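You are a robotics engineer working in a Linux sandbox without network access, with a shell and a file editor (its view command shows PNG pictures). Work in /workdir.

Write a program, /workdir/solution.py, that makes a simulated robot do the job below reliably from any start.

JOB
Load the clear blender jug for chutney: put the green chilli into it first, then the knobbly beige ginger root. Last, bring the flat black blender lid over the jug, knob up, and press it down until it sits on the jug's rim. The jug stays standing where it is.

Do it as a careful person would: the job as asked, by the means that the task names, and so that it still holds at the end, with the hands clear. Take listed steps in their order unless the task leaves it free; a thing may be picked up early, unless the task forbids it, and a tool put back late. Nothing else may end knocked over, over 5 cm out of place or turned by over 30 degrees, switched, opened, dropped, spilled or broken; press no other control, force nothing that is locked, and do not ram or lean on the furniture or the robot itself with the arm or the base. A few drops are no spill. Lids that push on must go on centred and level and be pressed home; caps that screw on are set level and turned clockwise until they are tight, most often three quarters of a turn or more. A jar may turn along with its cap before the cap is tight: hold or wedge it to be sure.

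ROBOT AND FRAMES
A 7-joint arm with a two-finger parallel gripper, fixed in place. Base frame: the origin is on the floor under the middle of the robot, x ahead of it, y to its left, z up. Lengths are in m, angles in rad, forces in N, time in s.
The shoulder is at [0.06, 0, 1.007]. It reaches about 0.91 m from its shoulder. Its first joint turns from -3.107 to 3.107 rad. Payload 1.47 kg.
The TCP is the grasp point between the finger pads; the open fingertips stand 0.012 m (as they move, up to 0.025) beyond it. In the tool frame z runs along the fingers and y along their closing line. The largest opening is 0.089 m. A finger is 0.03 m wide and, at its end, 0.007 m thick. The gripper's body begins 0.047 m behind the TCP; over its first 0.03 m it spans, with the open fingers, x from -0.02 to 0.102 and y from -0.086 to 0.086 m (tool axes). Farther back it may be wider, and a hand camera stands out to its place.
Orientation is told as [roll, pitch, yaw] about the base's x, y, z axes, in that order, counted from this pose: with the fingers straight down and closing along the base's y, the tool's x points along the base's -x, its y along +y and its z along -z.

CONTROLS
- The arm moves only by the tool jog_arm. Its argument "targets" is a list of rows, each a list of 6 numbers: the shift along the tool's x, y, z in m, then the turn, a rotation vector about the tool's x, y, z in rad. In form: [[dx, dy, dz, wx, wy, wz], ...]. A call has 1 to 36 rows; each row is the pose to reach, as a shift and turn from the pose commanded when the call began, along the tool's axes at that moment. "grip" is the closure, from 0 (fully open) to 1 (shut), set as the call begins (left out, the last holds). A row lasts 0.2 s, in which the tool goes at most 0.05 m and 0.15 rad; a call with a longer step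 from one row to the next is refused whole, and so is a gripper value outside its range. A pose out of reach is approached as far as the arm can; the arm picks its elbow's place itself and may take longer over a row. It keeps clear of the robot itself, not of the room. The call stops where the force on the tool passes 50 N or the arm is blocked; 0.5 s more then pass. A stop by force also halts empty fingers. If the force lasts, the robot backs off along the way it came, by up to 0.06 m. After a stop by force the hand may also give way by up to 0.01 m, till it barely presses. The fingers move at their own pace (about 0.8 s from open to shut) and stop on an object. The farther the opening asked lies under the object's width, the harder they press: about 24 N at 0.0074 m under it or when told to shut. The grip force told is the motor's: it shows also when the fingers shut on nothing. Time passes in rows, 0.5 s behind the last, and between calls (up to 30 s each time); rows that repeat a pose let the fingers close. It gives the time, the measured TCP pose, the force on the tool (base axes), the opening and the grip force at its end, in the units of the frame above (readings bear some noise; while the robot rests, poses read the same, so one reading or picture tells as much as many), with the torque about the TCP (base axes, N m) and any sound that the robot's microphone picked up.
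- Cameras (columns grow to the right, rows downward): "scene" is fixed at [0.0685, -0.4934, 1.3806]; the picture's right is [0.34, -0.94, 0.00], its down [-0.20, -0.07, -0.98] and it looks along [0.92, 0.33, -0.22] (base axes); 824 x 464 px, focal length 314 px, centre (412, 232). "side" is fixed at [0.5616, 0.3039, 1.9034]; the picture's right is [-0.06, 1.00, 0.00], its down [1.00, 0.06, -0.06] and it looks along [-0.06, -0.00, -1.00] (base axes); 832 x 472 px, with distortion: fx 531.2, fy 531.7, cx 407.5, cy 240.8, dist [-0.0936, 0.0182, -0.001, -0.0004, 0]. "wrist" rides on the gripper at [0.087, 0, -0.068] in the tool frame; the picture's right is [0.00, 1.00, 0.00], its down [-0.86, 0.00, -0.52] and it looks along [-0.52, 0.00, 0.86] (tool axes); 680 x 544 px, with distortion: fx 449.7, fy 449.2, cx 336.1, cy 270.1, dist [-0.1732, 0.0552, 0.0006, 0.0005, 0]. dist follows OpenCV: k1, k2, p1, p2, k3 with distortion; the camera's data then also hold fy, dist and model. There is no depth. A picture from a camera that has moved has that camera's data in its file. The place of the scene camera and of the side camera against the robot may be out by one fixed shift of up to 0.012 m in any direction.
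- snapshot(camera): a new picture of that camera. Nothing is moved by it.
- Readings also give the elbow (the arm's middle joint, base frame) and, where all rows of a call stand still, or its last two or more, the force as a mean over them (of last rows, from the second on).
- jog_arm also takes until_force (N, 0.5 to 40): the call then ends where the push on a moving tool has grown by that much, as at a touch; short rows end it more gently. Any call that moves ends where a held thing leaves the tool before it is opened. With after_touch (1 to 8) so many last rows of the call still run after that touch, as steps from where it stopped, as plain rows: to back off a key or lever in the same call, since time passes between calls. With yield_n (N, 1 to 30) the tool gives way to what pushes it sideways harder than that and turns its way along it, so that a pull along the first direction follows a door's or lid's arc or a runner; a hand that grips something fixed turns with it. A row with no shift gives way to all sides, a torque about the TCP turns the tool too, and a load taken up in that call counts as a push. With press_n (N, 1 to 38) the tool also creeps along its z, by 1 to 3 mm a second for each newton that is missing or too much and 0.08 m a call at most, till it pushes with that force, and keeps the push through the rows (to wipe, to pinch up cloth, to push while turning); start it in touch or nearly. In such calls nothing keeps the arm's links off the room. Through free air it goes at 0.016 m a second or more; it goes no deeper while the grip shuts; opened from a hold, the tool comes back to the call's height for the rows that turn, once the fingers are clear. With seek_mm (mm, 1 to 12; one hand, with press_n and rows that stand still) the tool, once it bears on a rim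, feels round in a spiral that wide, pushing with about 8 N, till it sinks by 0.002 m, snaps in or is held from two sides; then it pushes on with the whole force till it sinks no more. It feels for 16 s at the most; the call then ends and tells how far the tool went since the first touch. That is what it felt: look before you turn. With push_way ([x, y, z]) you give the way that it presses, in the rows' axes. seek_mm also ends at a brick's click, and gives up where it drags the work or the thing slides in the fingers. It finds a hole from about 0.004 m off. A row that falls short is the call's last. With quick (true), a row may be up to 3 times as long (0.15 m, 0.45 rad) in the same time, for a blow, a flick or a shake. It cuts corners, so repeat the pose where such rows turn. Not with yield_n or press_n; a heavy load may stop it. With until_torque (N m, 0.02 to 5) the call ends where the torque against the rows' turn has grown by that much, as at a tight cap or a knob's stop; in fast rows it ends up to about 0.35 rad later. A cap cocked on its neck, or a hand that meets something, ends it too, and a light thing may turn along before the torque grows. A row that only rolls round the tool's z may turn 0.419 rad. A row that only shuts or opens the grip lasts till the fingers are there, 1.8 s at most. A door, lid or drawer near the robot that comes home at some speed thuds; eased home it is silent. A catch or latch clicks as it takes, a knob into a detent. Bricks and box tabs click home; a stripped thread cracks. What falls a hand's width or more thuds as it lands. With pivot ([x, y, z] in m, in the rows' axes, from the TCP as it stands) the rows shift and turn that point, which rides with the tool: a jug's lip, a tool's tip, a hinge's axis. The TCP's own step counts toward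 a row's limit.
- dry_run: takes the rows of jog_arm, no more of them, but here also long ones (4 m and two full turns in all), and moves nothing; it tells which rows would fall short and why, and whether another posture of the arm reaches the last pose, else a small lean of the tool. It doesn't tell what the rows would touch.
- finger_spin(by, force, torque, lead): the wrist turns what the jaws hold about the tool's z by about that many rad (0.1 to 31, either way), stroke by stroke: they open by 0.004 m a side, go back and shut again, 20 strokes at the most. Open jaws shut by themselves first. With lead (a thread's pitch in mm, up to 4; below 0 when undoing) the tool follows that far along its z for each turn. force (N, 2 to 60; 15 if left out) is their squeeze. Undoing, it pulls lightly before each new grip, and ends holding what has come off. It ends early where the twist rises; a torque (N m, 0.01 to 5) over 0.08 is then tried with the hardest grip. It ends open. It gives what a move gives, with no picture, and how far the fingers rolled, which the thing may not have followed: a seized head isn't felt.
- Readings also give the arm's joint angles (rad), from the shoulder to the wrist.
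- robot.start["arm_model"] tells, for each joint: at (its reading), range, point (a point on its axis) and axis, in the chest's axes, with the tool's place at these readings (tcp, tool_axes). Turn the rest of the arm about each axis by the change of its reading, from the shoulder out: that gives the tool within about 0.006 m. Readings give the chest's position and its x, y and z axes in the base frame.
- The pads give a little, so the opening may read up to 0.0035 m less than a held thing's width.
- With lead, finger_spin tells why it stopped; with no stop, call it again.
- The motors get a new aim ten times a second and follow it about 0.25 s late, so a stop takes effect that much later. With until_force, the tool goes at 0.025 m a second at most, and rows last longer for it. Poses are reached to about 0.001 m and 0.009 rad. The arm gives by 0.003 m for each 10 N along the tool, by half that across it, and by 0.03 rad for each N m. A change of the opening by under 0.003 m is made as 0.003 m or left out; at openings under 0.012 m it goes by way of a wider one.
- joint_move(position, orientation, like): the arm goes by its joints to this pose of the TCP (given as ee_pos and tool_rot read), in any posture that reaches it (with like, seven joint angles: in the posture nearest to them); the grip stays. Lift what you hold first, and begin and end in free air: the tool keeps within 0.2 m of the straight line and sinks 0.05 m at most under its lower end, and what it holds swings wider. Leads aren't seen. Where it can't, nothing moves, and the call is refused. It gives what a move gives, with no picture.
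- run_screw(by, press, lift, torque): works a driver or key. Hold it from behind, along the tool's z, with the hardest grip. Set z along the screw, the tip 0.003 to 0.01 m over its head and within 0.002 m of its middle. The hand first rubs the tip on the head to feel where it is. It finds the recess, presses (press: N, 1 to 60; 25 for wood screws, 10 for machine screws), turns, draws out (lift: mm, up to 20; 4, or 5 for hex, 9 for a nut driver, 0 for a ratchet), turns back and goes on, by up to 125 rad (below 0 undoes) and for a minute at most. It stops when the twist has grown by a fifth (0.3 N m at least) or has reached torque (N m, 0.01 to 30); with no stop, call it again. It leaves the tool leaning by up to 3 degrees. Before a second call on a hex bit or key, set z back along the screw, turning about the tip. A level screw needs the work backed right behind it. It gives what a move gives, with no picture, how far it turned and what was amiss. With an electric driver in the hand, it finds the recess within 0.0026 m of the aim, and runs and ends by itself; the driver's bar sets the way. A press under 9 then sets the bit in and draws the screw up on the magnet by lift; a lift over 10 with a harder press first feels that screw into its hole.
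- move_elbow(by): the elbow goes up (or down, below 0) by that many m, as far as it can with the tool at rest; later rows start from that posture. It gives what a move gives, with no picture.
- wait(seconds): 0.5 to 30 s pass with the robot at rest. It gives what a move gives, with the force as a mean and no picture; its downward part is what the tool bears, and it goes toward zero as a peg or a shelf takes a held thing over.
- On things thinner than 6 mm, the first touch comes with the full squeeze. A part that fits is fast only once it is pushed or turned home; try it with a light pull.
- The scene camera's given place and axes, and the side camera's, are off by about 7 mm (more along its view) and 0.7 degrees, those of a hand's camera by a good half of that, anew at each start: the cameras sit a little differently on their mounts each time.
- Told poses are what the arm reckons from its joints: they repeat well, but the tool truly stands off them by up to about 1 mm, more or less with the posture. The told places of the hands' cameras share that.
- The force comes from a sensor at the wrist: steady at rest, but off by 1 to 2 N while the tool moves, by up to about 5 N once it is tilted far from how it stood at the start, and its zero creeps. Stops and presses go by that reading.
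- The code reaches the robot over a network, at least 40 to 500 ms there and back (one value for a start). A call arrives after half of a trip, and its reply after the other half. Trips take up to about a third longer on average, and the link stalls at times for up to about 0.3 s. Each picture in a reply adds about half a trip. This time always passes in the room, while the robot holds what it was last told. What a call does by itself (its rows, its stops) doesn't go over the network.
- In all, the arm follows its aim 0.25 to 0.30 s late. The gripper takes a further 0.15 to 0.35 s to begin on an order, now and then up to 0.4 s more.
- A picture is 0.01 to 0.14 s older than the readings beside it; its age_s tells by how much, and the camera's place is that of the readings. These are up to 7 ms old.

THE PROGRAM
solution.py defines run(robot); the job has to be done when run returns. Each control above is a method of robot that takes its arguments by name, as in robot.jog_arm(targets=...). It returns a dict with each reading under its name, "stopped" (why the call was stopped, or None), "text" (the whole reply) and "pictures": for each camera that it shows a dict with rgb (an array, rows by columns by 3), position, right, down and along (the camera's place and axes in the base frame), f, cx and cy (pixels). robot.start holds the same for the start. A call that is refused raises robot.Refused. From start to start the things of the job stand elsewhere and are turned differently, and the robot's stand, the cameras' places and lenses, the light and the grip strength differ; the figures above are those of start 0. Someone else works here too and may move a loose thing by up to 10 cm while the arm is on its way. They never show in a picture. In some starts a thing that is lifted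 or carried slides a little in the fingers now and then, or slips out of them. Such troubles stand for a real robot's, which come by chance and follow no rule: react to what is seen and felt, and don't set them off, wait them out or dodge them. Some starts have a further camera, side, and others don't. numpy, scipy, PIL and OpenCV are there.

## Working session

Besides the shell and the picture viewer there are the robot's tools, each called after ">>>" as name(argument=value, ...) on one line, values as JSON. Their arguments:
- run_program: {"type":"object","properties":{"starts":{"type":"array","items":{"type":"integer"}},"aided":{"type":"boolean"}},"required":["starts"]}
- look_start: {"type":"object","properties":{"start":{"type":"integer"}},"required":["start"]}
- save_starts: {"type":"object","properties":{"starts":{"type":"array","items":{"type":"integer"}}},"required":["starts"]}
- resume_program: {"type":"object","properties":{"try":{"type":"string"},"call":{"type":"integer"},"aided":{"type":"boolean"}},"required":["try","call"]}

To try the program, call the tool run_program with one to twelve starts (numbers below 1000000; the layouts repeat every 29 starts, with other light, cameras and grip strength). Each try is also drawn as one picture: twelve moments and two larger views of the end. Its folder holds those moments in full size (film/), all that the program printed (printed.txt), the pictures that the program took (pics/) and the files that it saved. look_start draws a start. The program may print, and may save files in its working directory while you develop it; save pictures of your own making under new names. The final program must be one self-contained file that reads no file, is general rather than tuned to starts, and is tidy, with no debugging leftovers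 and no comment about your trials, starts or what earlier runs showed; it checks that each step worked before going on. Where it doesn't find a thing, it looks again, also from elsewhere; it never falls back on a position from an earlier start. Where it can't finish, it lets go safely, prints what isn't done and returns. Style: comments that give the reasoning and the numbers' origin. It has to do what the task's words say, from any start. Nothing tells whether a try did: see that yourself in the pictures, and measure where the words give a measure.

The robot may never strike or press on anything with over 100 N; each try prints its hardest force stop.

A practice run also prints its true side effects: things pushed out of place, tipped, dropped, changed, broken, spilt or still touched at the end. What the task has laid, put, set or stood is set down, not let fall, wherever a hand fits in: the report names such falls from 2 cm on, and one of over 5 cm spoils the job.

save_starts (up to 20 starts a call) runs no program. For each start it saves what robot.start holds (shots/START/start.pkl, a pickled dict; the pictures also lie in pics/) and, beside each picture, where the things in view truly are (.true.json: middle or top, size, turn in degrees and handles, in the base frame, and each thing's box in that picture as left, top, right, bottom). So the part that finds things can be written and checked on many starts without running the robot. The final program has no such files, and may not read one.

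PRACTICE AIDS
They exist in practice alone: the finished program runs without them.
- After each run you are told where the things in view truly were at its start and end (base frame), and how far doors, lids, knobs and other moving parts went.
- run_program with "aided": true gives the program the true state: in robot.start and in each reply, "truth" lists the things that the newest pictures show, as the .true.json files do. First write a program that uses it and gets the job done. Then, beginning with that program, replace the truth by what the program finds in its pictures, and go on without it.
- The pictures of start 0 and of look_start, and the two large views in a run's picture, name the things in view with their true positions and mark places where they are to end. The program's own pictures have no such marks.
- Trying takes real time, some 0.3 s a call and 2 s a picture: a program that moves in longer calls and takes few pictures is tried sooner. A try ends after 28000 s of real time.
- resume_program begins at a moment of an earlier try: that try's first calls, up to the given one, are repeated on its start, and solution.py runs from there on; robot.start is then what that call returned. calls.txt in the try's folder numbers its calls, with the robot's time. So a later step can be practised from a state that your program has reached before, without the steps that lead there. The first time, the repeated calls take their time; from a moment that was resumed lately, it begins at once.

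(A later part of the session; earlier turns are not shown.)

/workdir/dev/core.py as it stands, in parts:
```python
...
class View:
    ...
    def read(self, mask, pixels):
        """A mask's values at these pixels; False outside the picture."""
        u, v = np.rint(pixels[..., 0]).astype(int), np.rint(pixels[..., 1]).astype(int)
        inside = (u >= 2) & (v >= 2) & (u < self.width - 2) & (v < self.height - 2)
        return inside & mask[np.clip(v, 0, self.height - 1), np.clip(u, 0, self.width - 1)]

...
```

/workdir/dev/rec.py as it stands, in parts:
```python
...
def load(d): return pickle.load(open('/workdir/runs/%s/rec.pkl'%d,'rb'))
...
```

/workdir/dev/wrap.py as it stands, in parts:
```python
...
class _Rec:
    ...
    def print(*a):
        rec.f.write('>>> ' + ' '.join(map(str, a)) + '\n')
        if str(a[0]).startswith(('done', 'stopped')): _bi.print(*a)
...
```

```bash
cd /workdir && cp dev/core.py dev/core_v11.py && cat dev/core.py dev/wrap.py > solution.py && cat dev/t24.py; cat dev/t25.py; cat dev/ms.sh
```

```text
from rec import *
import os,re
rows=[]
for f in sorted(glob.glob('/workdir/runs/0[2-5]*/rec.pkl')):
    d=os.path.basename(os.path.dirname(f))
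    if d<'027': continue
    r=load(d)
    for i,(n,k,rep) in enumerate(r['log']):
        if isinstance(rep,str) or n in('snapshot','dry_run') or 'joint angles' not in rep: continue
        rows.append((d,i+1,n,'until_force' in k,'grip' in k,rep['ee_pos'],rep['tool_rot'],rep['joint angles'],rep['chest position'],rep['force'],rep['torque'],rep['elbow'],r['start']['arm_model'],r['start']['chest position'],r['start']['chest axes'],bool(rep['stopped'])))
pickle.dump(rows,open('calls.pkl','wb')); print(len(rows))
import pickle,numpy as np
R=pickle.load(open('calls.pkl','rb'))
q=np.array([r[7] for r in R]); ch=np.array([r[8] for r in R]); w=np.linalg.norm(ch[:,:2]-np.median(ch[:,:2],0),axis=1)
for lo,hi in ((-2,-.3),(-.3,-.2),(-.2,-.1),(-.1,0),(0,.1),(.1,.2),(.2,.3),(.3,.45),(.45,.7),(.7,1.2),(1.2,3)):
    m=(q[:,5]>=lo)&(q[:,5]<hi)
    if m.any(): print(lo,hi,m.sum(),'sway>0.3mm %.3f  >0.5mm %.3f'%((w[m]>3e-4).mean(),(w[m]>5e-4).mean()))
for k in np.argsort(-w)[:25]:
    r=R[k]; print(r[0],r[1],r[2][:4],'%.4f'%w[k],r[5],r[6],np.round(r[7],2),r[9],r[-1])
print(R[0][12])
#!/bin/bash
# ms.sh runprefix : unusual messages per run
for d in /workdir/runs/$1_start*; do echo "== $(basename $d)"; grep '>>>' $d/log.txt | cut -c5-${2:-100} | grep -v -E "^(grasp|lid match|lid on jug|lid touch|held lid|lid stop|pressed|done|the lid sits|the (chilli|ginger) is in)" | sed 's/a move was stopped: stopped in //; s/; the commanded.*//' | head -${3:-14}; done
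```

>>> run_program(starts=[109,80,51,22,100,101,102,104], aided=true)

```text
start 109: the program ran to its end; ended at 150 s after 87 calls; force stops 0; side effects: none; picture: runs/052_start109/film.png
truly, at the start (base frame, m): chilli middle [0.462, 0.29, 0.81], turned 165.0 degrees; blender jug middle [0.555, 0.379, 0.903], turned -45.0 degrees; ginger root middle [0.3, 0.407, 0.814], turned 175.0 degrees; blender lid middle [0.668, 0.101, 0.819], turned -16.0 degrees
truly, at the end (base frame, m): chilli middle [0.548, 0.413, 0.853], turned 177.0 degrees; blender jug middle [0.555, 0.379, 0.903], turned -45.0 degrees; ginger root middle [0.527, 0.402, 0.855], turned -133.0 degrees; blender lid middle [0.538, 0.397, 1.012], turned 15.0 degrees; tongs middle [0.735, 0.347, 0.815], turned -42.0 degrees; oil spoon middle [0.718, 0.435, 0.807], turned 127.0 degrees; right burner knob middle [0.574, 0.611, 0.881], turned to 0.0 degrees (shut 0.0, open 170.0); paprika jar middle [0.944, 0.386, 1.045], turned -135.0 degrees
truly, parts that move: right burner knob turns from 0 (shut) to 170 (open) degrees: 0 at the start, 0 to 0 on the way, 0 at the end; right pot cupboard door turns from 0 (shut) to 108 (open) degrees: 0 at the start, 0 to 0 on the way, 0 at the end; left pot cupboard door turns from 0 (shut) to 108 (open) degrees: 0 at the start, 0 to 0 on the way, 0 at the end; top right drawers drawer slides from 0 (shut) to 475 (open) mm: 0 at the start, 0 to 0 on the way, 0 at the end; second right drawers drawer slides from 0 (shut) to 475 (open) mm: 0 at the start, 0 to 0 on the way, 0 at the end
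done: the chilli and the ginger are in the jug and its lid is on

start 80: the program ran to its end; ended at 146 s after 87 calls; force stops 0; side effects: none; picture: runs/052_start80/film.png
truly, at the start (base frame, m): chilli middle [0.462, 0.29, 0.81], turned 165.0 degrees; blender jug middle [0.555, 0.379, 0.903], turned -45.0 degrees; ginger root middle [0.3, 0.407, 0.814], turned 175.0 degrees; blender lid middle [0.668, 0.101, 0.819], turned -16.0 degrees
truly, at the end (base frame, m): chilli middle [0.546, 0.409, 0.852], turned -176.0 degrees; blender jug middle [0.555, 0.379, 0.903], turned -45.0 degrees; ginger root middle [0.532, 0.394, 0.856], turned -150.0 degrees; blender lid middle [0.537, 0.396, 1.012], turned 15.0 degrees; tongs middle [0.735, 0.347, 0.815], turned -42.0 degrees; oil spoon middle [0.718, 0.435, 0.807], turned 127.0 degrees; right burner knob middle [0.574, 0.611, 0.881], turned to 0.0 degrees (shut 0.0, open 170.0)
truly, parts that move: right burner knob turns from 0 (shut) to 170 (open) degrees: 0 at the start, 0 to 0 on the way, 0 at the end; right pot cupboard door turns from 0 (shut) to 108 (open) degrees: 0 at the start, 0 to 0 on the way, 0 at the end; left pot cupboard door turns from 0 (shut) to 108 (open) degrees: 0 at the start, 0 to 0 on the way, 0 at the end; middle burner knob turns from 0 (shut) to 170 (open) degrees: 0 at the start, 0 to 0 on the way, 0 at the end; top right drawers drawer slides from 0 (shut) to 475 (open) mm: 0 at the start, 0 to 0 on the way, 0 at the end; second right drawers drawer slides from 0 (shut) to 475 (open) mm: 0 at the start, 0 to 0 on the way, 0 at the end
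done: the chilli and the ginger are in the jug and its lid is on

start 51: the program ran to its end; ended at 196 s after 98 calls; force stops 0; side effects: none; picture: runs/052_start51/film.png
truly, at the start (base frame, m): chilli middle [0.462, 0.29, 0.81], turned 165.0 degrees; blender jug middle [0.555, 0.379, 0.903], turned -45.0 degrees; ginger root middle [0.3, 0.407, 0.814], turned 175.0 degrees; blender lid middle [0.668, 0.101, 0.819], turned -16.0 degrees
truly, at the end (base frame, m): chilli middle [0.54, 0.415, 0.853], turned -158.0 degrees; blender jug middle [0.555, 0.379, 0.903], turned -45.0 degrees; ginger root middle [0.544, 0.388, 0.855], turned 55.0 degrees; blender lid middle [0.536, 0.396, 1.012], turned 20.0 degrees; tongs middle [0.735, 0.347, 0.815], turned -42.0 degrees; oil spoon middle [0.718, 0.435, 0.807], turned 127.0 degrees; right burner knob middle [0.574, 0.611, 0.881], turned to 0.0 degrees (shut 0.0, open 170.0)
truly, parts that move: right burner knob turns from 0 (shut) to 170 (open) degrees: 0 at the start, 0 to 0 on the way, 0 at the end; right pot cupboard door turns from 0 (shut) to 108 (open) degrees: 0 at the start, 0 to 0 on the way, 0 at the end; left pot cupboard door turns from 0 (shut) to 108 (open) degrees: 0 at the start, 0 to 0 on the way, 0 at the end; middle burner knob turns from 0 (shut) to 170 (open) degrees: 0 at the start, 0 to 0 on the way, 0 at the end; top right drawers drawer slides from 0 (shut) to 475 (open) mm: 0 at the start, 0 to 0 on the way, 0 at the end; second right drawers drawer slides from 0 (shut) to 475 (open) mm: 0 at the start, 0 to 0 on the way, 0 at the end
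done: the chilli and the ginger are in the jug and its lid is on

start 22: the program ran to its end; ended at 185 s after 99 calls; force stops 0; side effects: none; picture: runs/052_start22/film.png
truly, at the start (base frame, m): chilli middle [0.462, 0.29, 0.81], turned 165.0 degrees; blender jug middle [0.555, 0.379, 0.903], turned -45.0 degrees; ginger root middle [0.3, 0.407, 0.814], turned 175.0 degrees; blender lid middle [0.668, 0.101, 0.819], turned -16.0 degrees
truly, at the end (base frame, m): chilli middle [0.545, 0.406, 0.852], turned -170.0 degrees; blender jug middle [0.555, 0.379, 0.903], turned -45.0 degrees; ginger root middle [0.536, 0.388, 0.856], turned 32.0 degrees; blender lid middle [0.537, 0.396, 1.012], turned 17.0 degrees; tongs middle [0.735, 0.347, 0.815], turned -42.0 degrees; oil spoon middle [0.718, 0.435, 0.807], turned 127.0 degrees; right burner knob middle [0.574, 0.611, 0.881], turned to 0.0 degrees (shut 0.0, open 170.0); paprika jar middle [0.944, 0.386, 1.045], turned -135.0 degrees
truly, parts that move: right burner knob turns from 0 (shut) to 170 (open) degrees: 0 at the start, 0 to 0 on the way, 0 at the end; right pot cupboard door turns from 0 (shut) to 108 (open) degrees: 0 at the start, 0 to 0 on the way, 0 at the end; left pot cupboard door turns from 0 (shut) to 108 (open) degrees: 0 at the start, 0 to 0 on the way, 0 at the end; top right drawers drawer slides from 0 (shut) to 475 (open) mm: 0 at the start, 0 to 0 on the way, 0 at the end; second right drawers drawer slides from 0 (shut) to 475 (open) mm: 0 at the start, 0 to 0 on the way, 0 at the end
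done: the chilli and the ginger are in the jug and its lid is on

start 100: the program ran to its end; ended at 172 s after 94 calls; force stops 0; side effects: none; picture: runs/052_start100/film.png
truly, at the start (base frame, m): chilli middle [0.711, 0.275, 0.81], turned -33.0 degrees; blender jug middle [0.555, 0.379, 0.903], turned -45.0 degrees; ginger root middle [0.224, 0.663, 0.814], turned 170.0 degrees; blender lid middle [0.68, 0.089, 0.819], turned 68.0 degrees
truly, at the end (base frame, m): chilli middle [0.55, 0.391, 0.854], turned 14.0 degrees; blender jug middle [0.555, 0.379, 0.903], turned -45.0 degrees; ginger root middle [0.532, 0.411, 0.85], turned -156.0 degrees; blender lid middle [0.539, 0.398, 1.012], turned 100.0 degrees; tongs middle [0.736, 0.347, 0.815], turned -42.0 degrees; oil spoon middle [0.718, 0.435, 0.807], turned 127.0 degrees; right burner knob middle [0.574, 0.611, 0.881], turned to 0.0 degrees (shut 0.0, open 170.0)
truly, parts that move: right burner knob turns from 0 (shut) to 170 (open) degrees: 0 at the start, 0 to 0 on the way, 0 at the end; spice rack drawer slides from 0 (shut) to 70 (open) mm: 0 at the start, 0 to 0 on the way, 0 at the end; middle burner knob turns from 0 (shut) to 170 (open) degrees: 0 at the start, 0 to 0 on the way, 0 at the end; left burner knob turns from 0 (shut) to 170 (open) degrees: 0 at the start, 0 to 0 on the way, 0 at the end; top right drawers drawer slides from 0 (shut) to 475 (open) mm: 0 at the start, 0 to 0 on the way, 0 at the end; second right drawers drawer slides from 0 (shut) to 475 (open) mm: 0 at the start, 0 to 0 on the way, 0 at the end; right pot cupboard door turns from 0 (shut) to 108 (open) degrees: 0 at the start, 0 to 0 on the way, 0 at the end; kitchen scale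 tare button slides from 0 (shut) to 2 (open) mm: -0 at the start, -0 to -0 on the way, -0 at the end
done: the chilli and the ginger are in the jug and its lid is on

start 101: the program ran to its end; ended at 198 s after 105 calls; force stops 0; side effects: none; picture: runs/052_start101/film.png
truly, at the start (base frame, m): chilli middle [0.545, 0.245, 0.81], turned -13.0 degrees; blender jug middle [0.467, 0.476, 0.903], turned 144.0 degrees; ginger root middle [0.169, 0.521, 0.814], turned -45.0 degrees; blender lid middle [0.67, 0.074, 0.819], turned 41.0 degrees
truly, at the end (base frame, m): chilli middle [0.501, 0.458, 0.853], turned 25.0 degrees; blender jug middle [0.467, 0.476, 0.903], turned 144.0 degrees; ginger root middle [0.479, 0.473, 0.85], turned -139.0 degrees; blender lid middle [0.487, 0.461, 1.012], turned 82.0 degrees; right burner knob middle [0.575, 0.611, 0.881], turned to 0.0 degrees (shut 0.0, open 170.0); tongs middle [0.735, 0.346, 0.815], turned -42.0 degrees; oil spoon middle [0.718, 0.435, 0.807], turned 127.0 degrees
truly, parts that move: right burner knob turns from 0 (shut) to 170 (open) degrees: 0 at the start, 0 to 0 on the way, 0 at the end; right pot cupboard door turns from 0 (shut) to 108 (open) degrees: 0 at the start, 0 to 0 on the way, 0 at the end; middle burner knob turns from 0 (shut) to 170 (open) degrees: 0 at the start, 0 to 0 on the way, 0 at the end; left burner knob turns from 0 (shut) to 170 (open) degrees: 0 at the start, 0 to 0 on the way, 0 at the end; left pot cupboard door turns from 0 (shut) to 108 (open) degrees: 0 at the start, 0 to 0 on the way, 0 at the end; top right drawers drawer slides from 0 (shut) to 475 (open) mm: 0 at the start, 0 to 0 on the way, 0 at the end; second right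 drawers drawer slides from 0 (shut) to 475 (open) mm: 0 at the start, 0 to 0 on the way, 0 at the end
done: the chilli and the ginger are in the jug and its lid is on

start 102: the program ran to its end; ended at 255 s after 127 calls; force stops 0; side effects: none; picture: runs/052_start102/film.png
truly, at the start (base frame, m): chilli middle [0.558, 0.237, 0.81], turned 141.0 degrees; blender jug middle [0.626, 0.308, 0.903], turned -45.0 degrees; ginger root middle [0.377, 0.503, 0.814], turned -86.0 degrees; blender lid middle [0.725, 0.069, 0.819], turned -9.0 degrees
truly, at the end (base frame, m): chilli middle [0.616, 0.322, 0.851], turned 161.0 degrees; blender jug middle [0.626, 0.308, 0.903], turned -45.0 degrees; ginger root middle [0.598, 0.343, 0.857], turned -146.0 degrees; blender lid middle [0.607, 0.326, 1.012], turned 16.0 degrees; tongs middle [0.806, 0.276, 0.815], turned -42.0 degrees; oil spoon middle [0.788, 0.364, 0.807], turned 127.0 degrees; right burner knob middle [0.645, 0.54, 0.881], turned to 0.0 degrees (shut 0.0, open 170.0)
truly, parts that move: right burner knob turns from 0 (shut) to 170 (open) degrees: 0 at the start, 0 to 0 on the way, 0 at the end; middle burner knob turns from 0 (shut) to 170 (open) degrees: 0 at the start, 0 to 0 on the way, 0 at the end; right pot cupboard door turns from 0 (shut) to 108 (open) degrees: 0 at the start, 0 to 0 on the way, 0 at the end; left pot cupboard door turns from 0 (shut) to 108 (open) degrees: 0 at the start, 0 to 0 on the way, 0 at the end; left burner knob turns from 0 (shut) to 170 (open) degrees: 0 at the start, 0 to 0 on the way, 0 at the end; top right drawers drawer slides from 0 (shut) to 475 (open) mm: 0 at the start, 0 to 0 on the way, 0 at the end; second right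 drawers drawer slides from 0 (shut) to 475 (open) mm: 0 at the start, 0 to 0 on the way, 0 at the end
done: the chilli and the ginger are in the jug and its lid is on

start 104: the program ran to its end; ended at 194 s after 92 calls; force stops 0; side effects: none; picture: runs/052_start104/film.png
truly, at the start (base frame, m): chilli middle [0.611, 0.32, 0.81], turned 40.0 degrees; blender jug middle [0.482, 0.442, 0.903], turned -134.0 degrees; ginger root middle [0.363, 0.531, 0.814], turned 160.0 degrees; blender lid middle [0.685, 0.093, 0.819], turned -67.0 degrees
truly, at the end (base frame, m): chilli middle [0.507, 0.467, 0.853], turned 23.0 degrees; blender jug middle [0.482, 0.442, 0.903], turned -134.0 degrees; ginger root middle [0.479, 0.463, 0.853], turned 74.0 degrees; blender lid middle [0.501, 0.461, 1.012], turned -29.0 degrees; right burner knob middle [0.574, 0.611, 0.881], turned to 0.0 degrees (shut 0.0, open 170.0); tongs middle [0.735, 0.347, 0.815], turned -42.0 degrees; oil spoon middle [0.718, 0.435, 0.807], turned 127.0 degrees
truly, parts that move: right burner knob turns from 0 (shut) to 170 (open) degrees: 0 at the start, 0 to 0 on the way, 0 at the end; spice rack drawer slides from 0 (shut) to 70 (open) mm: 0 at the start, 0 to 0 on the way, 0 at the end; right pot cupboard door turns from 0 (shut) to 108 (open) degrees: 0 at the start, 0 to 0 on the way, 0 at the end; left pot cupboard door turns from 0 (shut) to 108 (open) degrees: 0 at the start, 0 to 0 on the way, 0 at the end; top right drawers drawer slides from 0 (shut) to 475 (open) mm: 0 at the start, 0 to 0 on the way, 0 at the end; second right drawers drawer slides from 0 (shut) to 475 (open) mm: 0 at the start, 0 to 0 on the way, 0 at the end; kitchen scale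 tare button slides from 0 (shut) to 2 (open) mm: -0 at the start, -0 to -0 on the way, -0 at the end
done: the chilli and the ginger are in the jug and its lid is on
```

```bash
cd /workdir/dev && ./ms.sh 052 && cat > t26.py <<'EOF'
from rec import *
import os,sys
for f in sorted(glob.glob('/workdir/runs/%s*/rec.pkl'%sys.argv[1])):
    d=os.path.basename(os.path.dirname(f)); r=load(d)
    q=[(round(rep['joint angles'][5],2),round(rep['tool_rot'][1],2)) for n,k,rep in r['log'] if not isinstance(rep,str) and 'until_force' in k]
    allq=[rep['joint angles'][5] for n,k,rep in r['log'] if not isinstance(rep,str) and 'joint angles' in rep]
    print(d,q,'min all %.2f'%min(allq))
EOF
python t26.py 052
```

```text
== 052_start100
== 052_start101
row 9: the held thing left the tool
== 052_start102
the chilli has to be taken anew, by a better hold
the ginger isn't where it was
== 052_start104
== 052_start109
== 052_start22
the ginger isn't where it was
== 052_start51
the ginger isn't where it was
== 052_start80
052_start100 [(1.06, -0.0), (0.68, 0.75), (1.13, -0.01), (0.57, 0.49), (0.86, 0.1), (1.33, 0.1)] min all 0.50
052_start101 [(0.81, 0.0), (0.71, 0.75), (0.79, 0.0), (0.82, -0.0), (0.82, 0.35), (0.83, 0.1), (1.35, 0.1)] min all 0.50
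052_start102 [(1.55, 0.6), (1.52, 0.59), (0.76, 0.0), (0.72, 0.75), (1.12, -0.3), (1.33, 0.05), (0.78, 0.2), (1.19, 0.2)] min all 0.50
052_start104 [(1.02, 0.0), (0.61, 0.75), (0.93, 0.0), (0.85, 0.35), (0.78, 0.2), (1.21, 0.2)] min all 0.51
052_start109 [(0.54, 0.3), (0.78, 1.04), (0.7, 0.0), (0.8, 0.35), (0.82, 0.1), (1.32, 0.11)] min all 0.51
052_start22 [(0.6, 0.15), (0.72, 0.9), (0.76, 0.0), (0.85, 0.34), (0.85, 0.1), (1.33, 0.1)] min all 0.50
052_start51 [(0.61, 0.15), (0.71, 0.9), (0.74, 0.0), (0.82, 0.35), (0.83, 0.1), (1.33, 0.1)] min all 0.50
052_start80 [(0.53, 0.3), (0.76, 1.04), (0.7, -0.0), (0.8, 0.35), (0.82, 0.11), (1.32, 0.11)] min all 0.50
```

```bash
cd /workdir && cp dev/core.py solution.py && python -c "import ast;ast.parse(open('solution.py').read())" && python -m pyflakes solution.py 2>&1 | head; grep -n -i -E "truth|open\(|pickle|debug|trial" solution.py; md5sum solution.py
```

```text
python3.13: No module named pyflakes
ea11e0ee7d0b23a3471fcdb1041e5134  solution.py
```

>>> run_program(starts=[110,111,112,113,114,115,116,117,118,119], aided=false)

```text
start 110: the program ran to its end; ended at 218 s after 91 calls; force stops 0; side effects: none; picture: runs/053_start110/film.png
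truly, at the start (base frame, m): chilli middle [0.53, 0.272, 0.81], turned -25.0 degrees; blender jug middle [0.388, 0.43, 0.903], turned -100.0 degrees; ginger root middle [0.165, 0.523, 0.814], turned -31.0 degrees; blender lid middle [0.687, 0.07, 0.819], turned -36.0 degrees
truly, at the end (base frame, m): chilli middle [0.405, 0.445, 0.853], turned 26.0 degrees; blender jug middle [0.388, 0.43, 0.903], turned -100.0 degrees; ginger root middle [0.392, 0.468, 0.848], turned -174.0 degrees; blender lid middle [0.392, 0.455, 1.012], turned 11.0 degrees; right burner knob middle [0.61, 0.575, 0.881], turned to 0.0 degrees (shut 0.0, open 170.0)
truly, parts that move: right burner knob turns from 0 (shut) to 170 (open) degrees: 0 at the start, 0 to 0 on the way, 0 at the end; middle burner knob turns from 0 (shut) to 170 (open) degrees: 0 at the start, 0 to 0 on the way, 0 at the end; right pot cupboard door turns from 0 (shut) to 108 (open) degrees: 0 at the start, 0 to 0 on the way, 0 at the end; left pot cupboard door turns from 0 (shut) to 108 (open) degrees: 0 at the start, 0 to 0 on the way, 0 at the end; left burner knob turns from 0 (shut) to 170 (open) degrees: 0 at the start, 0 to 0 on the way, 0 at the end; top right drawers drawer slides from 0 (shut) to 475 (open) mm: 0 at the start, 0 to 0 on the way, 0 at the end; second right drawers drawer slides from 0 (shut) to 475 (open) mm: 0 at the start, 0 to 0 on the way, 0 at the end
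the chilli is in the jug
the ginger is in the jug
the lid sits on the jug's rim
done: the chilli and the ginger are in the jug and its lid is on

start 111: the program ran to its end; ended at 309 s after 150 calls; force stops 0; side effects: none; picture: runs/053_start111/film.png
truly, at the start (base frame, m): chilli middle [0.31, 0.376, 0.809], turned 92.0 degrees; blender jug middle [0.516, 0.323, 0.903], turned -5.0 degrees; ginger root middle [0.371, 0.609, 0.814], turned 68.0 degrees; blender lid middle [0.65, 0.131, 0.819], turned -139.0 degrees
truly, at the end (base frame, m): chilli middle [0.509, 0.346, 0.858], turned -17.0 degrees; blender jug middle [0.516, 0.323, 0.903], turned -5.0 degrees; ginger root middle [0.481, 0.339, 0.85], turned -128.0 degrees; blender lid middle [0.489, 0.324, 1.012], turned -102.0 degrees
truly, parts that move: right burner knob turns from 0 (shut) to 170 (open) degrees: 0 at the start, 0 to 0 on the way, 0 at the end; left burner knob turns from 0 (shut) to 170 (open) degrees: 0 at the start, 0 to 0 on the way, 0 at the end; middle burner knob turns from 0 (shut) to 170 (open) degrees: 0 at the start, 0 to 0 on the way, 0 at the end; top right drawers drawer slides from 0 (shut) to 475 (open) mm: 0 at the start, 0 to 0 on the way, 0 at the end; kitchen scale tare button slides from 0 (shut) to 2 (open) mm: -0 at the start, -0 to -0 on the way, -0 at the end
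the chilli is in the jug
the ginger is in the jug
the fingers didn't close on the lid's knob
a move was stopped: stopped in row 8: the held thing left the tool; the commanded pose is now the measured one
a move was stopped: stopped in row 3: the held thing left the tool; the commanded pose is now the measured one
the jug may have been moved
the jug may have been moved
the lid sits on the jug's rim
done: the chilli and the ginger are in the jug and its lid is on

start 112: the program ran to its end; ended at 161 s after 90 calls; force stops 0; side effects: none; picture: runs/053_start112/film.png
truly, at the start (base frame, m): chilli middle [0.369, 0.252, 0.81], turned 157.0 degrees; blender jug middle [0.495, 0.324, 0.903], turned -50.0 degrees; ginger root middle [0.208, 0.434, 0.814], turned 11.0 degrees; blender lid middle [0.657, 0.038, 0.819], turned 74.0 degrees
truly, at the end (base frame, m): chilli middle [0.485, 0.354, 0.851], turned -161.0 degrees; blender jug middle [0.495, 0.324, 0.903], turned -50.0 degrees; ginger root middle [0.485, 0.326, 0.851], turned 14.0 degrees; blender lid middle [0.48, 0.343, 1.012], turned 109.0 degrees; tongs middle [0.735, 0.276, 0.815], turned -42.0 degrees; right burner knob middle [0.574, 0.54, 0.881], turned to 0.0 degrees (shut 0.0, open 170.0)
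truly, parts that move: right burner knob turns from 0 (shut) to 170 (open) degrees: 0 at the start, 0 to 0 on the way, 0 at the end; middle burner knob turns from 0 (shut) to 170 (open) degrees: 0 at the start, 0 to 0 on the way, 0 at the end; left pot cupboard door turns from 0 (shut) to 108 (open) degrees: 0 at the start, 0 to 0 on the way, 0 at the end; right pot cupboard door turns from 0 (shut) to 108 (open) degrees: 0 at the start, 0 to 0 on the way, 0 at the end; left burner knob turns from 0 (shut) to 170 (open) degrees: 0 at the start, 0 to 0 on the way, 0 at the end; top right drawers drawer slides from 0 (shut) to 475 (open) mm: 0 at the start, 0 to 0 on the way, 0 at the end; second right drawers drawer slides from 0 (shut) to 475 (open) mm: 0 at the start, 0 to 0 on the way, 0 at the end
the chilli is in the jug
the ginger is in the jug
the lid sits on the jug's rim
done: the chilli and the ginger are in the jug and its lid is on

start 113: the program ran to its end; ended at 203 s after 113 calls; force stops 0; side effects: none; picture: runs/053_start113/film.png
truly, at the start (base frame, m): chilli middle [0.372, 0.265, 0.81], turned 156.0 degrees; blender jug middle [0.519, 0.323, 0.903], turned -44.0 degrees; ginger root middle [0.228, 0.561, 0.814], turned 84.0 degrees; blender lid middle [0.678, 0.015, 0.819], turned 93.0 degrees
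truly, at the end (base frame, m): chilli middle [0.508, 0.323, 0.852], turned 169.0 degrees; blender jug middle [0.519, 0.323, 0.903], turned -44.0 degrees; ginger root middle [0.491, 0.347, 0.851], turned 5.0 degrees; blender lid middle [0.502, 0.341, 1.012], turned 112.0 degrees; tongs middle [0.736, 0.277, 0.815], turned -42.0 degrees; right burner knob middle [0.574, 0.54, 0.881], turned to 0.0 degrees (shut 0.0, open 170.0); oil spoon middle [0.718, 0.364, 0.807], turned 127.0 degrees
truly, parts that move: right burner knob turns from 0 (shut) to 170 (open) degrees: 0 at the start, 0 to 0 on the way, 0 at the end; middle burner knob turns from 0 (shut) to 170 (open) degrees: 0 at the start, 0 to 0 on the way, 0 at the end; left pot cupboard door turns from 0 (shut) to 108 (open) degrees: 0 at the start, 0 to 0 on the way, 0 at the end; right pot cupboard door turns from 0 (shut) to 108 (open) degrees: 0 at the start, 0 to 0 on the way, 0 at the end; left burner knob turns from 0 (shut) to 170 (open) degrees: 0 at the start, 0 to 0 on the way, 0 at the end; top right drawers drawer slides from 0 (shut) to 475 (open) mm: 0 at the start, 0 to 0 on the way, 0 at the end; second right drawers drawer slides from 0 (shut) to 475 (open) mm: 0 at the start, 0 to 0 on the way, 0 at the end; kitchen scale tare button slides from 0 (shut) to 2 (open) mm: -0 at the start, -0 to -0 on the way, -0 at the end
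the chilli is in the jug
the ginger isn't where it was
the ginger is in the jug
a move was stopped: stopped in row 10: the held thing left the tool; the commanded pose is now the measured one
the lid sits on the jug's rim
done: the chilli and the ginger are in the jug and its lid is on

start 114: the program ran to its end; ended at 199 s after 100 calls; force stops 0; side effects: none; picture: runs/053_start114/film.png
truly, at the start (base frame, m): chilli middle [0.501, 0.146, 0.81], turned -136.0 degrees; blender jug middle [0.555, 0.308, 0.903], turned -45.0 degrees; ginger root middle [0.409, 0.395, 0.814], turned 16.0 degrees; blender lid middle [0.672, 0.062, 0.819], turned 34.0 degrees
truly, at the end (base frame, m): chilli middle [0.535, 0.305, 0.853], turned 144.0 degrees; blender jug middle [0.555, 0.308, 0.903], turned -45.0 degrees; ginger root middle [0.539, 0.341, 0.847], turned -34.0 degrees; blender lid middle [0.537, 0.326, 1.012], turned 58.0 degrees; tongs middle [0.735, 0.276, 0.815], turned -42.0 degrees; oil spoon middle [0.718, 0.364, 0.807], turned 127.0 degrees; right burner knob middle [0.574, 0.54, 0.881], turned to 0.0 degrees (shut 0.0, open 170.0)
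truly, parts that move: right burner knob turns from 0 (shut) to 170 (open) degrees: 0 at the start, 0 to 0 on the way, 0 at the end; middle burner knob turns from 0 (shut) to 170 (open) degrees: 0 at the start, 0 to 0 on the way, 0 at the end; right pot cupboard door turns from 0 (shut) to 108 (open) degrees: 0 at the start, 0 to 0 on the way, 0 at the end; left pot cupboard door turns from 0 (shut) to 108 (open) degrees: 0 at the start, 0 to 0 on the way, 0 at the end; top right drawers drawer slides from 0 (shut) to 475 (open) mm: 0 at the start, 0 to 0 on the way, 0 at the end; second right drawers drawer slides from 0 (shut) to 475 (open) mm: 0 at the start, 0 to 0 on the way, 0 at the end
the chilli is in the jug
a move was stopped: stopped in row 3: the held thing left the tool; the commanded pose is now the measured one
the ginger is in the jug
the lid sits on the jug's rim
done: the chilli and the ginger are in the jug and its lid is on

start 115: the program ran to its end; ended at 214 s after 116 calls; force stops 0; side effects: none; picture: runs/053_start115/film.png
truly, at the start (base frame, m): chilli middle [0.762, 0.163, 0.81], turned 145.0 degrees; blender jug middle [0.59, 0.272, 0.903], turned -45.0 degrees; ginger root middle [0.368, 0.464, 0.814], turned 115.0 degrees; blender lid middle [0.735, -0.033, 0.819], turned 5.0 degrees
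truly, at the end (base frame, m): chilli middle [0.583, 0.292, 0.852], turned 163.0 degrees; blender jug middle [0.59, 0.272, 0.903], turned -45.0 degrees; ginger root middle [0.564, 0.287, 0.858], turned 25.0 degrees; blender lid middle [0.574, 0.291, 1.012], turned 38.0 degrees; tongs middle [0.774, 0.245, 0.815], turned -40.0 degrees; oil spoon middle [0.753, 0.329, 0.807], turned 127.0 degrees; right burner knob middle [0.61, 0.505, 0.881], turned to 0.0 degrees (shut 0.0, open 170.0)
truly, parts that move: right burner knob turns from 0 (shut) to 170 (open) degrees: 0 at the start, 0 to 0 on the way, 0 at the end; middle burner knob turns from 0 (shut) to 170 (open) degrees: 0 at the start, 0 to 0 on the way, 0 at the end; spice rack drawer slides from 0 (shut) to 70 (open) mm: 0 at the start, 0 to 0 on the way, 0 at the end; top right drawers drawer slides from 0 (shut) to 475 (open) mm: 0 at the start, 0 to 0 on the way, 0 at the end; left burner knob turns from 0 (shut) to 170 (open) degrees: 0 at the start, 0 to 0 on the way, 0 at the end; left pot cupboard door turns from 0 (shut) to 108 (open) degrees: 0 at the start, 0 to 0 on the way, 0 at the end; second right drawers drawer slides from 0 (shut) to 475 (open) mm: 0 at the start, 0 to 0 on the way, 0 at the end; kitchen scale tare button slides from 0 (shut) to 2 (open) mm: -0 at the start, -0 to -0 on the way, -0 at the end
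the fingers didn't come down on both sides of the chilli
the chilli is in the jug
the ginger is in the jug
the lid sits on the jug's rim
done: the chilli and the ginger are in the jug and its lid is on

start 116: the program ran to its end; ended at 181 s after 87 calls; force stops 0; side effects: none; picture: runs/053_start116/film.png
truly, at the start (base frame, m): chilli middle [0.745, 0.221, 0.81], turned -31.0 degrees; blender jug middle [0.626, 0.379, 0.903], turned -45.0 degrees; ginger root middle [0.441, 0.494, 0.814], turned 120.0 degrees; blender lid middle [0.651, 0.137, 0.819], turned 133.0 degrees
truly, at the end (base frame, m): chilli middle [0.621, 0.39, 0.854], turned 18.0 degrees; blender jug middle [0.625, 0.378, 0.903], turned -45.0 degrees; ginger root middle [0.6, 0.399, 0.854], turned 22.0 degrees; blender lid middle [0.608, 0.396, 1.012], turned 156.0 degrees; tongs middle [0.806, 0.347, 0.815], turned -42.0 degrees; oil spoon middle [0.788, 0.435, 0.807], turned 127.0 degrees; right burner knob middle [0.645, 0.611, 0.881], turned to 0.0 degrees (shut 0.0, open 170.0)
truly, parts that move: right burner knob turns from 0 (shut) to 170 (open) degrees: 0 at the start, 0 to 0 on the way, 0 at the end; top right drawers drawer slides from 0 (shut) to 475 (open) mm: 0 at the start, 0 to 0 on the way, 0 at the end; left pot cupboard door turns from 0 (shut) to 108 (open) degrees: 0 at the start, 0 to 0 on the way, 0 at the end; right pot cupboard door turns from 0 (shut) to 108 (open) degrees: 0 at the start, 0 to 0 on the way, 0 at the end
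the chilli is in the jug
the ginger is in the jug
the lid sits on the jug's rim
done: the chilli and the ginger are in the jug and its lid is on

start 117: the program ran to its end; ended at 181 s after 91 calls; force stops 0; side effects: none; picture: runs/053_start117/film.png
truly, at the start (base frame, m): chilli middle [0.471, 0.412, 0.81], turned 110.0 degrees; blender jug middle [0.626, 0.308, 0.903], turned -45.0 degrees; ginger root middle [0.209, 0.479, 0.814], turned -54.0 degrees; blender lid middle [0.74, 0.07, 0.819], turned 136.0 degrees
truly, at the end (base frame, m): chilli middle [0.62, 0.321, 0.854], turned 12.0 degrees; blender jug middle [0.626, 0.308, 0.903], turned -45.0 degrees; ginger root middle [0.602, 0.34, 0.85], turned -149.0 degrees; blender lid middle [0.607, 0.325, 1.012], turned 161.0 degrees; tongs middle [0.806, 0.276, 0.815], turned -42.0 degrees; oil spoon middle [0.788, 0.364, 0.807], turned 127.0 degrees; right burner knob middle [0.645, 0.54, 0.881], turned to 0.0 degrees (shut 0.0, open 170.0)
truly, parts that move: right burner knob turns from 0 (shut) to 170 (open) degrees: 0 at the start, 0 to 0 on the way, 0 at the end; middle burner knob turns from 0 (shut) to 170 (open) degrees: 0 at the start, 0 to 0 on the way, 0 at the end; left pot cupboard door turns from 0 (shut) to 108 (open) degrees: 0 at the start, 0 to 0 on the way, 0 at the end; left burner knob turns from 0 (shut) to 170 (open) degrees: 0 at the start, 0 to 0 on the way, 0 at the end; top right drawers drawer slides from 0 (shut) to 475 (open) mm: 0 at the start, 0 to 0 on the way, 0 at the end; second right drawers drawer slides from 0 (shut) to 475 (open) mm: 0 at the start, 0 to 0 on the way, 0 at the end; right pot cupboard door turns from 0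 (shut) to 108 (open) degrees: 0 at the start, 0 to 0 on the way, 0 at the end
the chilli is in the jug
the ginger is in the jug
the lid sits on the jug's rim
done: the chilli and the ginger are in the jug and its lid is on

start 118: the program ran to its end; ended at 158 s after 93 calls; force stops 0; side effects: none; picture: runs/053_start118/film.png
truly, at the start (base frame, m): chilli middle [0.565, 0.205, 0.81], turned -151.0 degrees; blender jug middle [0.563, 0.395, 0.903], turned -47.0 degrees; ginger root middle [0.3, 0.508, 0.814], turned -71.0 degrees; blender lid middle [0.713, 0.142, 0.819], turned -160.0 degrees
truly, at the end (base frame, m): chilli middle [0.552, 0.421, 0.852], turned -101.0 degrees; blender jug middle [0.563, 0.395, 0.903], turned -47.0 degrees; ginger root middle [0.536, 0.413, 0.857], turned -146.0 degrees; blender lid middle [0.546, 0.414, 1.012], turned -132.0 degrees; tongs middle [0.806, 0.347, 0.815], turned -42.0 degrees; right burner knob middle [0.645, 0.611, 0.881], turned to 0.0 degrees (shut 0.0, open 170.0)
truly, parts that move: right burner knob turns from 0 (shut) to 170 (open) degrees: 0 at the start, 0 to 0 on the way, 0 at the end; right pot cupboard door turns from 0 (shut) to 108 (open) degrees: 0 at the start, 0 to 0 on the way, 0 at the end; middle burner knob turns from 0 (shut) to 170 (open) degrees: 0 at the start, 0 to 0 on the way, 0 at the end; left pot cupboard door turns from 0 (shut) to 108 (open) degrees: 0 at the start, 0 to 0 on the way, 0 at the end; left burner knob turns from 0 (shut) to 170 (open) degrees: 0 at the start, 0 to 0 on the way, 0 at the end; top right drawers drawer slides from 0 (shut) to 475 (open) mm: 0 at the start, 0 to 0 on the way, 0 at the end; second right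 drawers drawer slides from 0 (shut) to 475 (open) mm: 0 at the start, 0 to 0 on the way, 0 at the end
the chilli is in the jug
the ginger is in the jug
the lid sits on the jug's rim
done: the chilli and the ginger are in the jug and its lid is on

start 119: the program ran to its end; ended at 242 s after 117 calls; force stops 0; side effects: none; picture: runs/053_start119/film.png
truly, at the start (base frame, m): chilli middle [0.619, 0.282, 0.81], turned 143.0 degrees; blender jug middle [0.447, 0.398, 0.903], turned 133.0 degrees; ginger root middle [0.314, 0.58, 0.814], turned 141.0 degrees; blender lid middle [0.633, 0.117, 0.819], turned -48.0 degrees
truly, at the end (base frame, m): chilli middle [0.475, 0.361, 0.854], turned -179.0 degrees; blender jug middle [0.447, 0.398, 0.903], turned 133.0 degrees; ginger root middle [0.447, 0.384, 0.85], turned 43.0 degrees; blender lid middle [0.463, 0.379, 1.012], turned -14.0 degrees; right burner knob middle [0.574, 0.54, 0.881], turned to 0.0 degrees (shut 0.0, open 170.0); tongs middle [0.735, 0.276, 0.815], turned -42.0 degrees; oil spoon middle [0.718, 0.364, 0.807], turned 127.0 degrees
truly, parts that move: right burner knob turns from 0 (shut) to 170 (open) degrees: 0 at the start, 0 to 0 on the way, 0 at the end; middle burner knob turns from 0 (shut) to 170 (open) degrees: 0 at the start, 0 to 0 on the way, 0 at the end; spice rack drawer slides from 0 (shut) to 70 (open) mm: 0 at the start, 0 to 0 on the way, 0 at the end; left burner knob turns from 0 (shut) to 170 (open) degrees: 0 at the start, 0 to 0 on the way, 0 at the end; top right drawers drawer slides from 0 (shut) to 475 (open) mm: 0 at the start, 0 to 0 on the way, 0 at the end; right pot cupboard door turns from 0 (shut) to 108 (open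) degrees: 0 at the start, 0 to 0 on the way, 0 at the end
the chilli is in the jug
a move was stopped: stopped in row 3: the held thing left the tool; the commanded pose is now the measured one
a move was stopped: stopped in row 3: the held thing left the tool; the commanded pose is now the measured one
the ginger is in the jug
the lid sits on the jug's rim
done: the chilli and the ginger are in the jug and its lid is on
```

View /workdir/runs/053_start111/film.png

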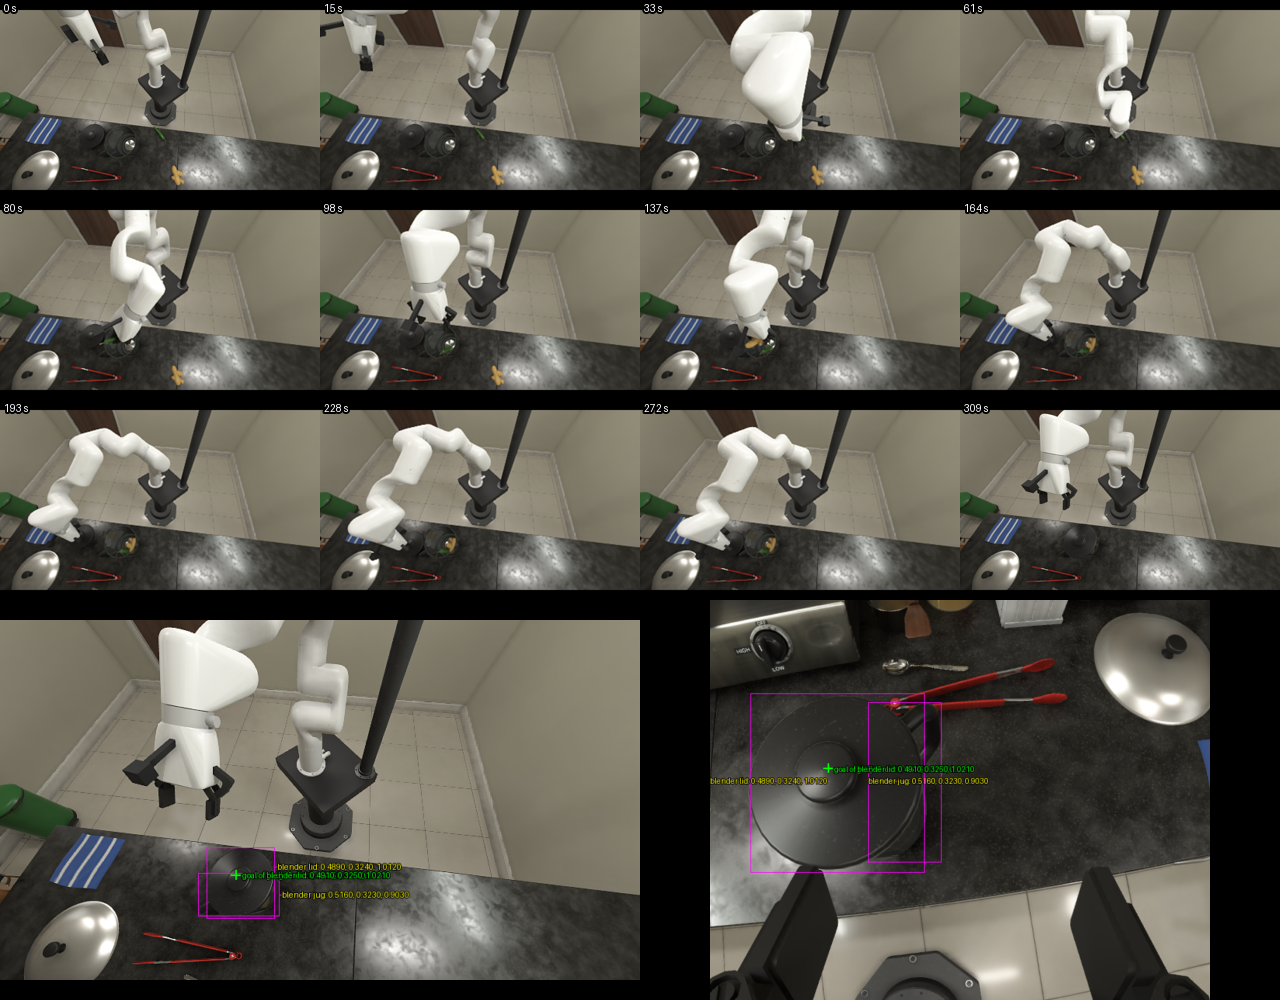

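```bash
cd /workdir/runs/053_start111 && ls . pics | head -60; sed -n 60,150p calls.txt | cut -c1-200
```

```text
.:
calls.txt
film
film.png
pics
printed.txt
solution.py

pics:
000_scene.json
000_scene.png
000_side.json
000_side.png
000_wrist.json
000_wrist.png
003_wrist.json
003_wrist.png
006_wrist.json
006_wrist.png
009_wrist.json
009_wrist.png
011_wrist.json
011_wrist.png
013_wrist.json
013_wrist.png
016_wrist.json
016_wrist.png
020_wrist.json
020_wrist.png
023_wrist.json
023_wrist.png
026_wrist.json
026_wrist.png
031_wrist.json
031_wrist.png
034_wrist.json
034_wrist.png
045_wrist.json
045_wrist.png
055_wrist.json
055_wrist.png
057_wrist.json
057_wrist.png
063_wrist.json
063_wrist.png
065_wrist.json
065_wrist.png
073_wrist.json
073_wrist.png
080_wrist.json
080_wrist.png
082_wrist.json
082_wrist.png
087_wrist.json
087_wrist.png
098_wrist.json
098_wrist.png
100_wrist.json
100_wrist.png
105_wrist.json
60 148.4 s snapshot
61 151.2 s jog_arm
62 151.6 s snapshot
63 154.5 s dry_run
64 156.2 s jog_arm
65 158.6 s jog_arm
66 159.0 s snapshot
67 160.6 s jog_arm
68 163.6 s jog_arm
69 166.0 s jog_arm
70 167.9 s jog_arm
71 169.6 s jog_arm
72 171.5 s wait
73 173.9 s jog_arm
74 175.6 s jog_arm
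75 176.1 s snapshot
76 178.3 s jog_arm
77 178.8 s snapshot
78 181.3 s dry_run
79 183.1 s jog_arm
80 185.5 s jog_arm
81 185.9 s snapshot
82 187.7 s jog_arm
83 190.7 s jog_arm
84 192.8 s jog_arm
85 193.2 s snapshot
86 195.8 s jog_arm
87 196.5 s dry_run
88 199.0 s jog_arm
89 200.9 s wait
90 202.9 s jog_arm
91 205.0 s jog_arm
92 206.8 s jog_arm
93 207.2 s snapshot
94 210.0 s dry_run
95 211.8 s jog_arm
96 214.3 s jog_arm
97 214.7 s snapshot
98 216.3 s jog_arm
99 219.1 s jog_arm
100 221.4 s jog_arm
101 221.8 s snapshot
102 224.5 s jog_arm
103 226.4 s wait
104 228.4 s jog_arm
105 230.9 s jog_arm
106 232.6 s jog_arm
107 233.1 s snapshot
108 235.0 s jog_arm
109 237.6 s jog_arm
110 238.0 s snapshot
111 240.0 s jog_arm
112 240.4 s snapshot
113 243.1 s jog_arm
114 243.5 s snapshot
115 247.5 s jog_arm
116 247.9 s snapshot
117 249.8 s jog_arm
118 252.6 s jog_arm
119 253.0 s snapshot
120 255.0 s jog_arm
121 255.4 s snapshot
122 258.0 s jog_arm
123 258.4 s snapshot
124 262.3 s jog_arm
125 262.7 s snapshot
126 265.6 s dry_run
127 267.1 s jog_arm
128 269.5 s jog_arm
129 269.9 s snapshot
130 271.6 s jog_arm
131 274.5 s jog_arm
132 277.1 s jog_arm
133 277.5 s snapshot
134 280.0 s jog_arm
135 280.7 s dry_run
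136 284.7 s jog_arm
137 285.2 s snapshot
138 287.4 s jog_arm
139 290.7 s jog_arm
140 293.3 s jog_arm
141 295.8 s jog_arm
142 297.3 s jog_arm
143 298.7 s jog_arm
144 300.6 s jog_arm
145 302.2 s jog_arm
146 302.6 s snapshot
147 304.8 s jog_arm
148 305.2 s snapshot
149 307.8 s jog_arm
150 308.2 s snapshot
```

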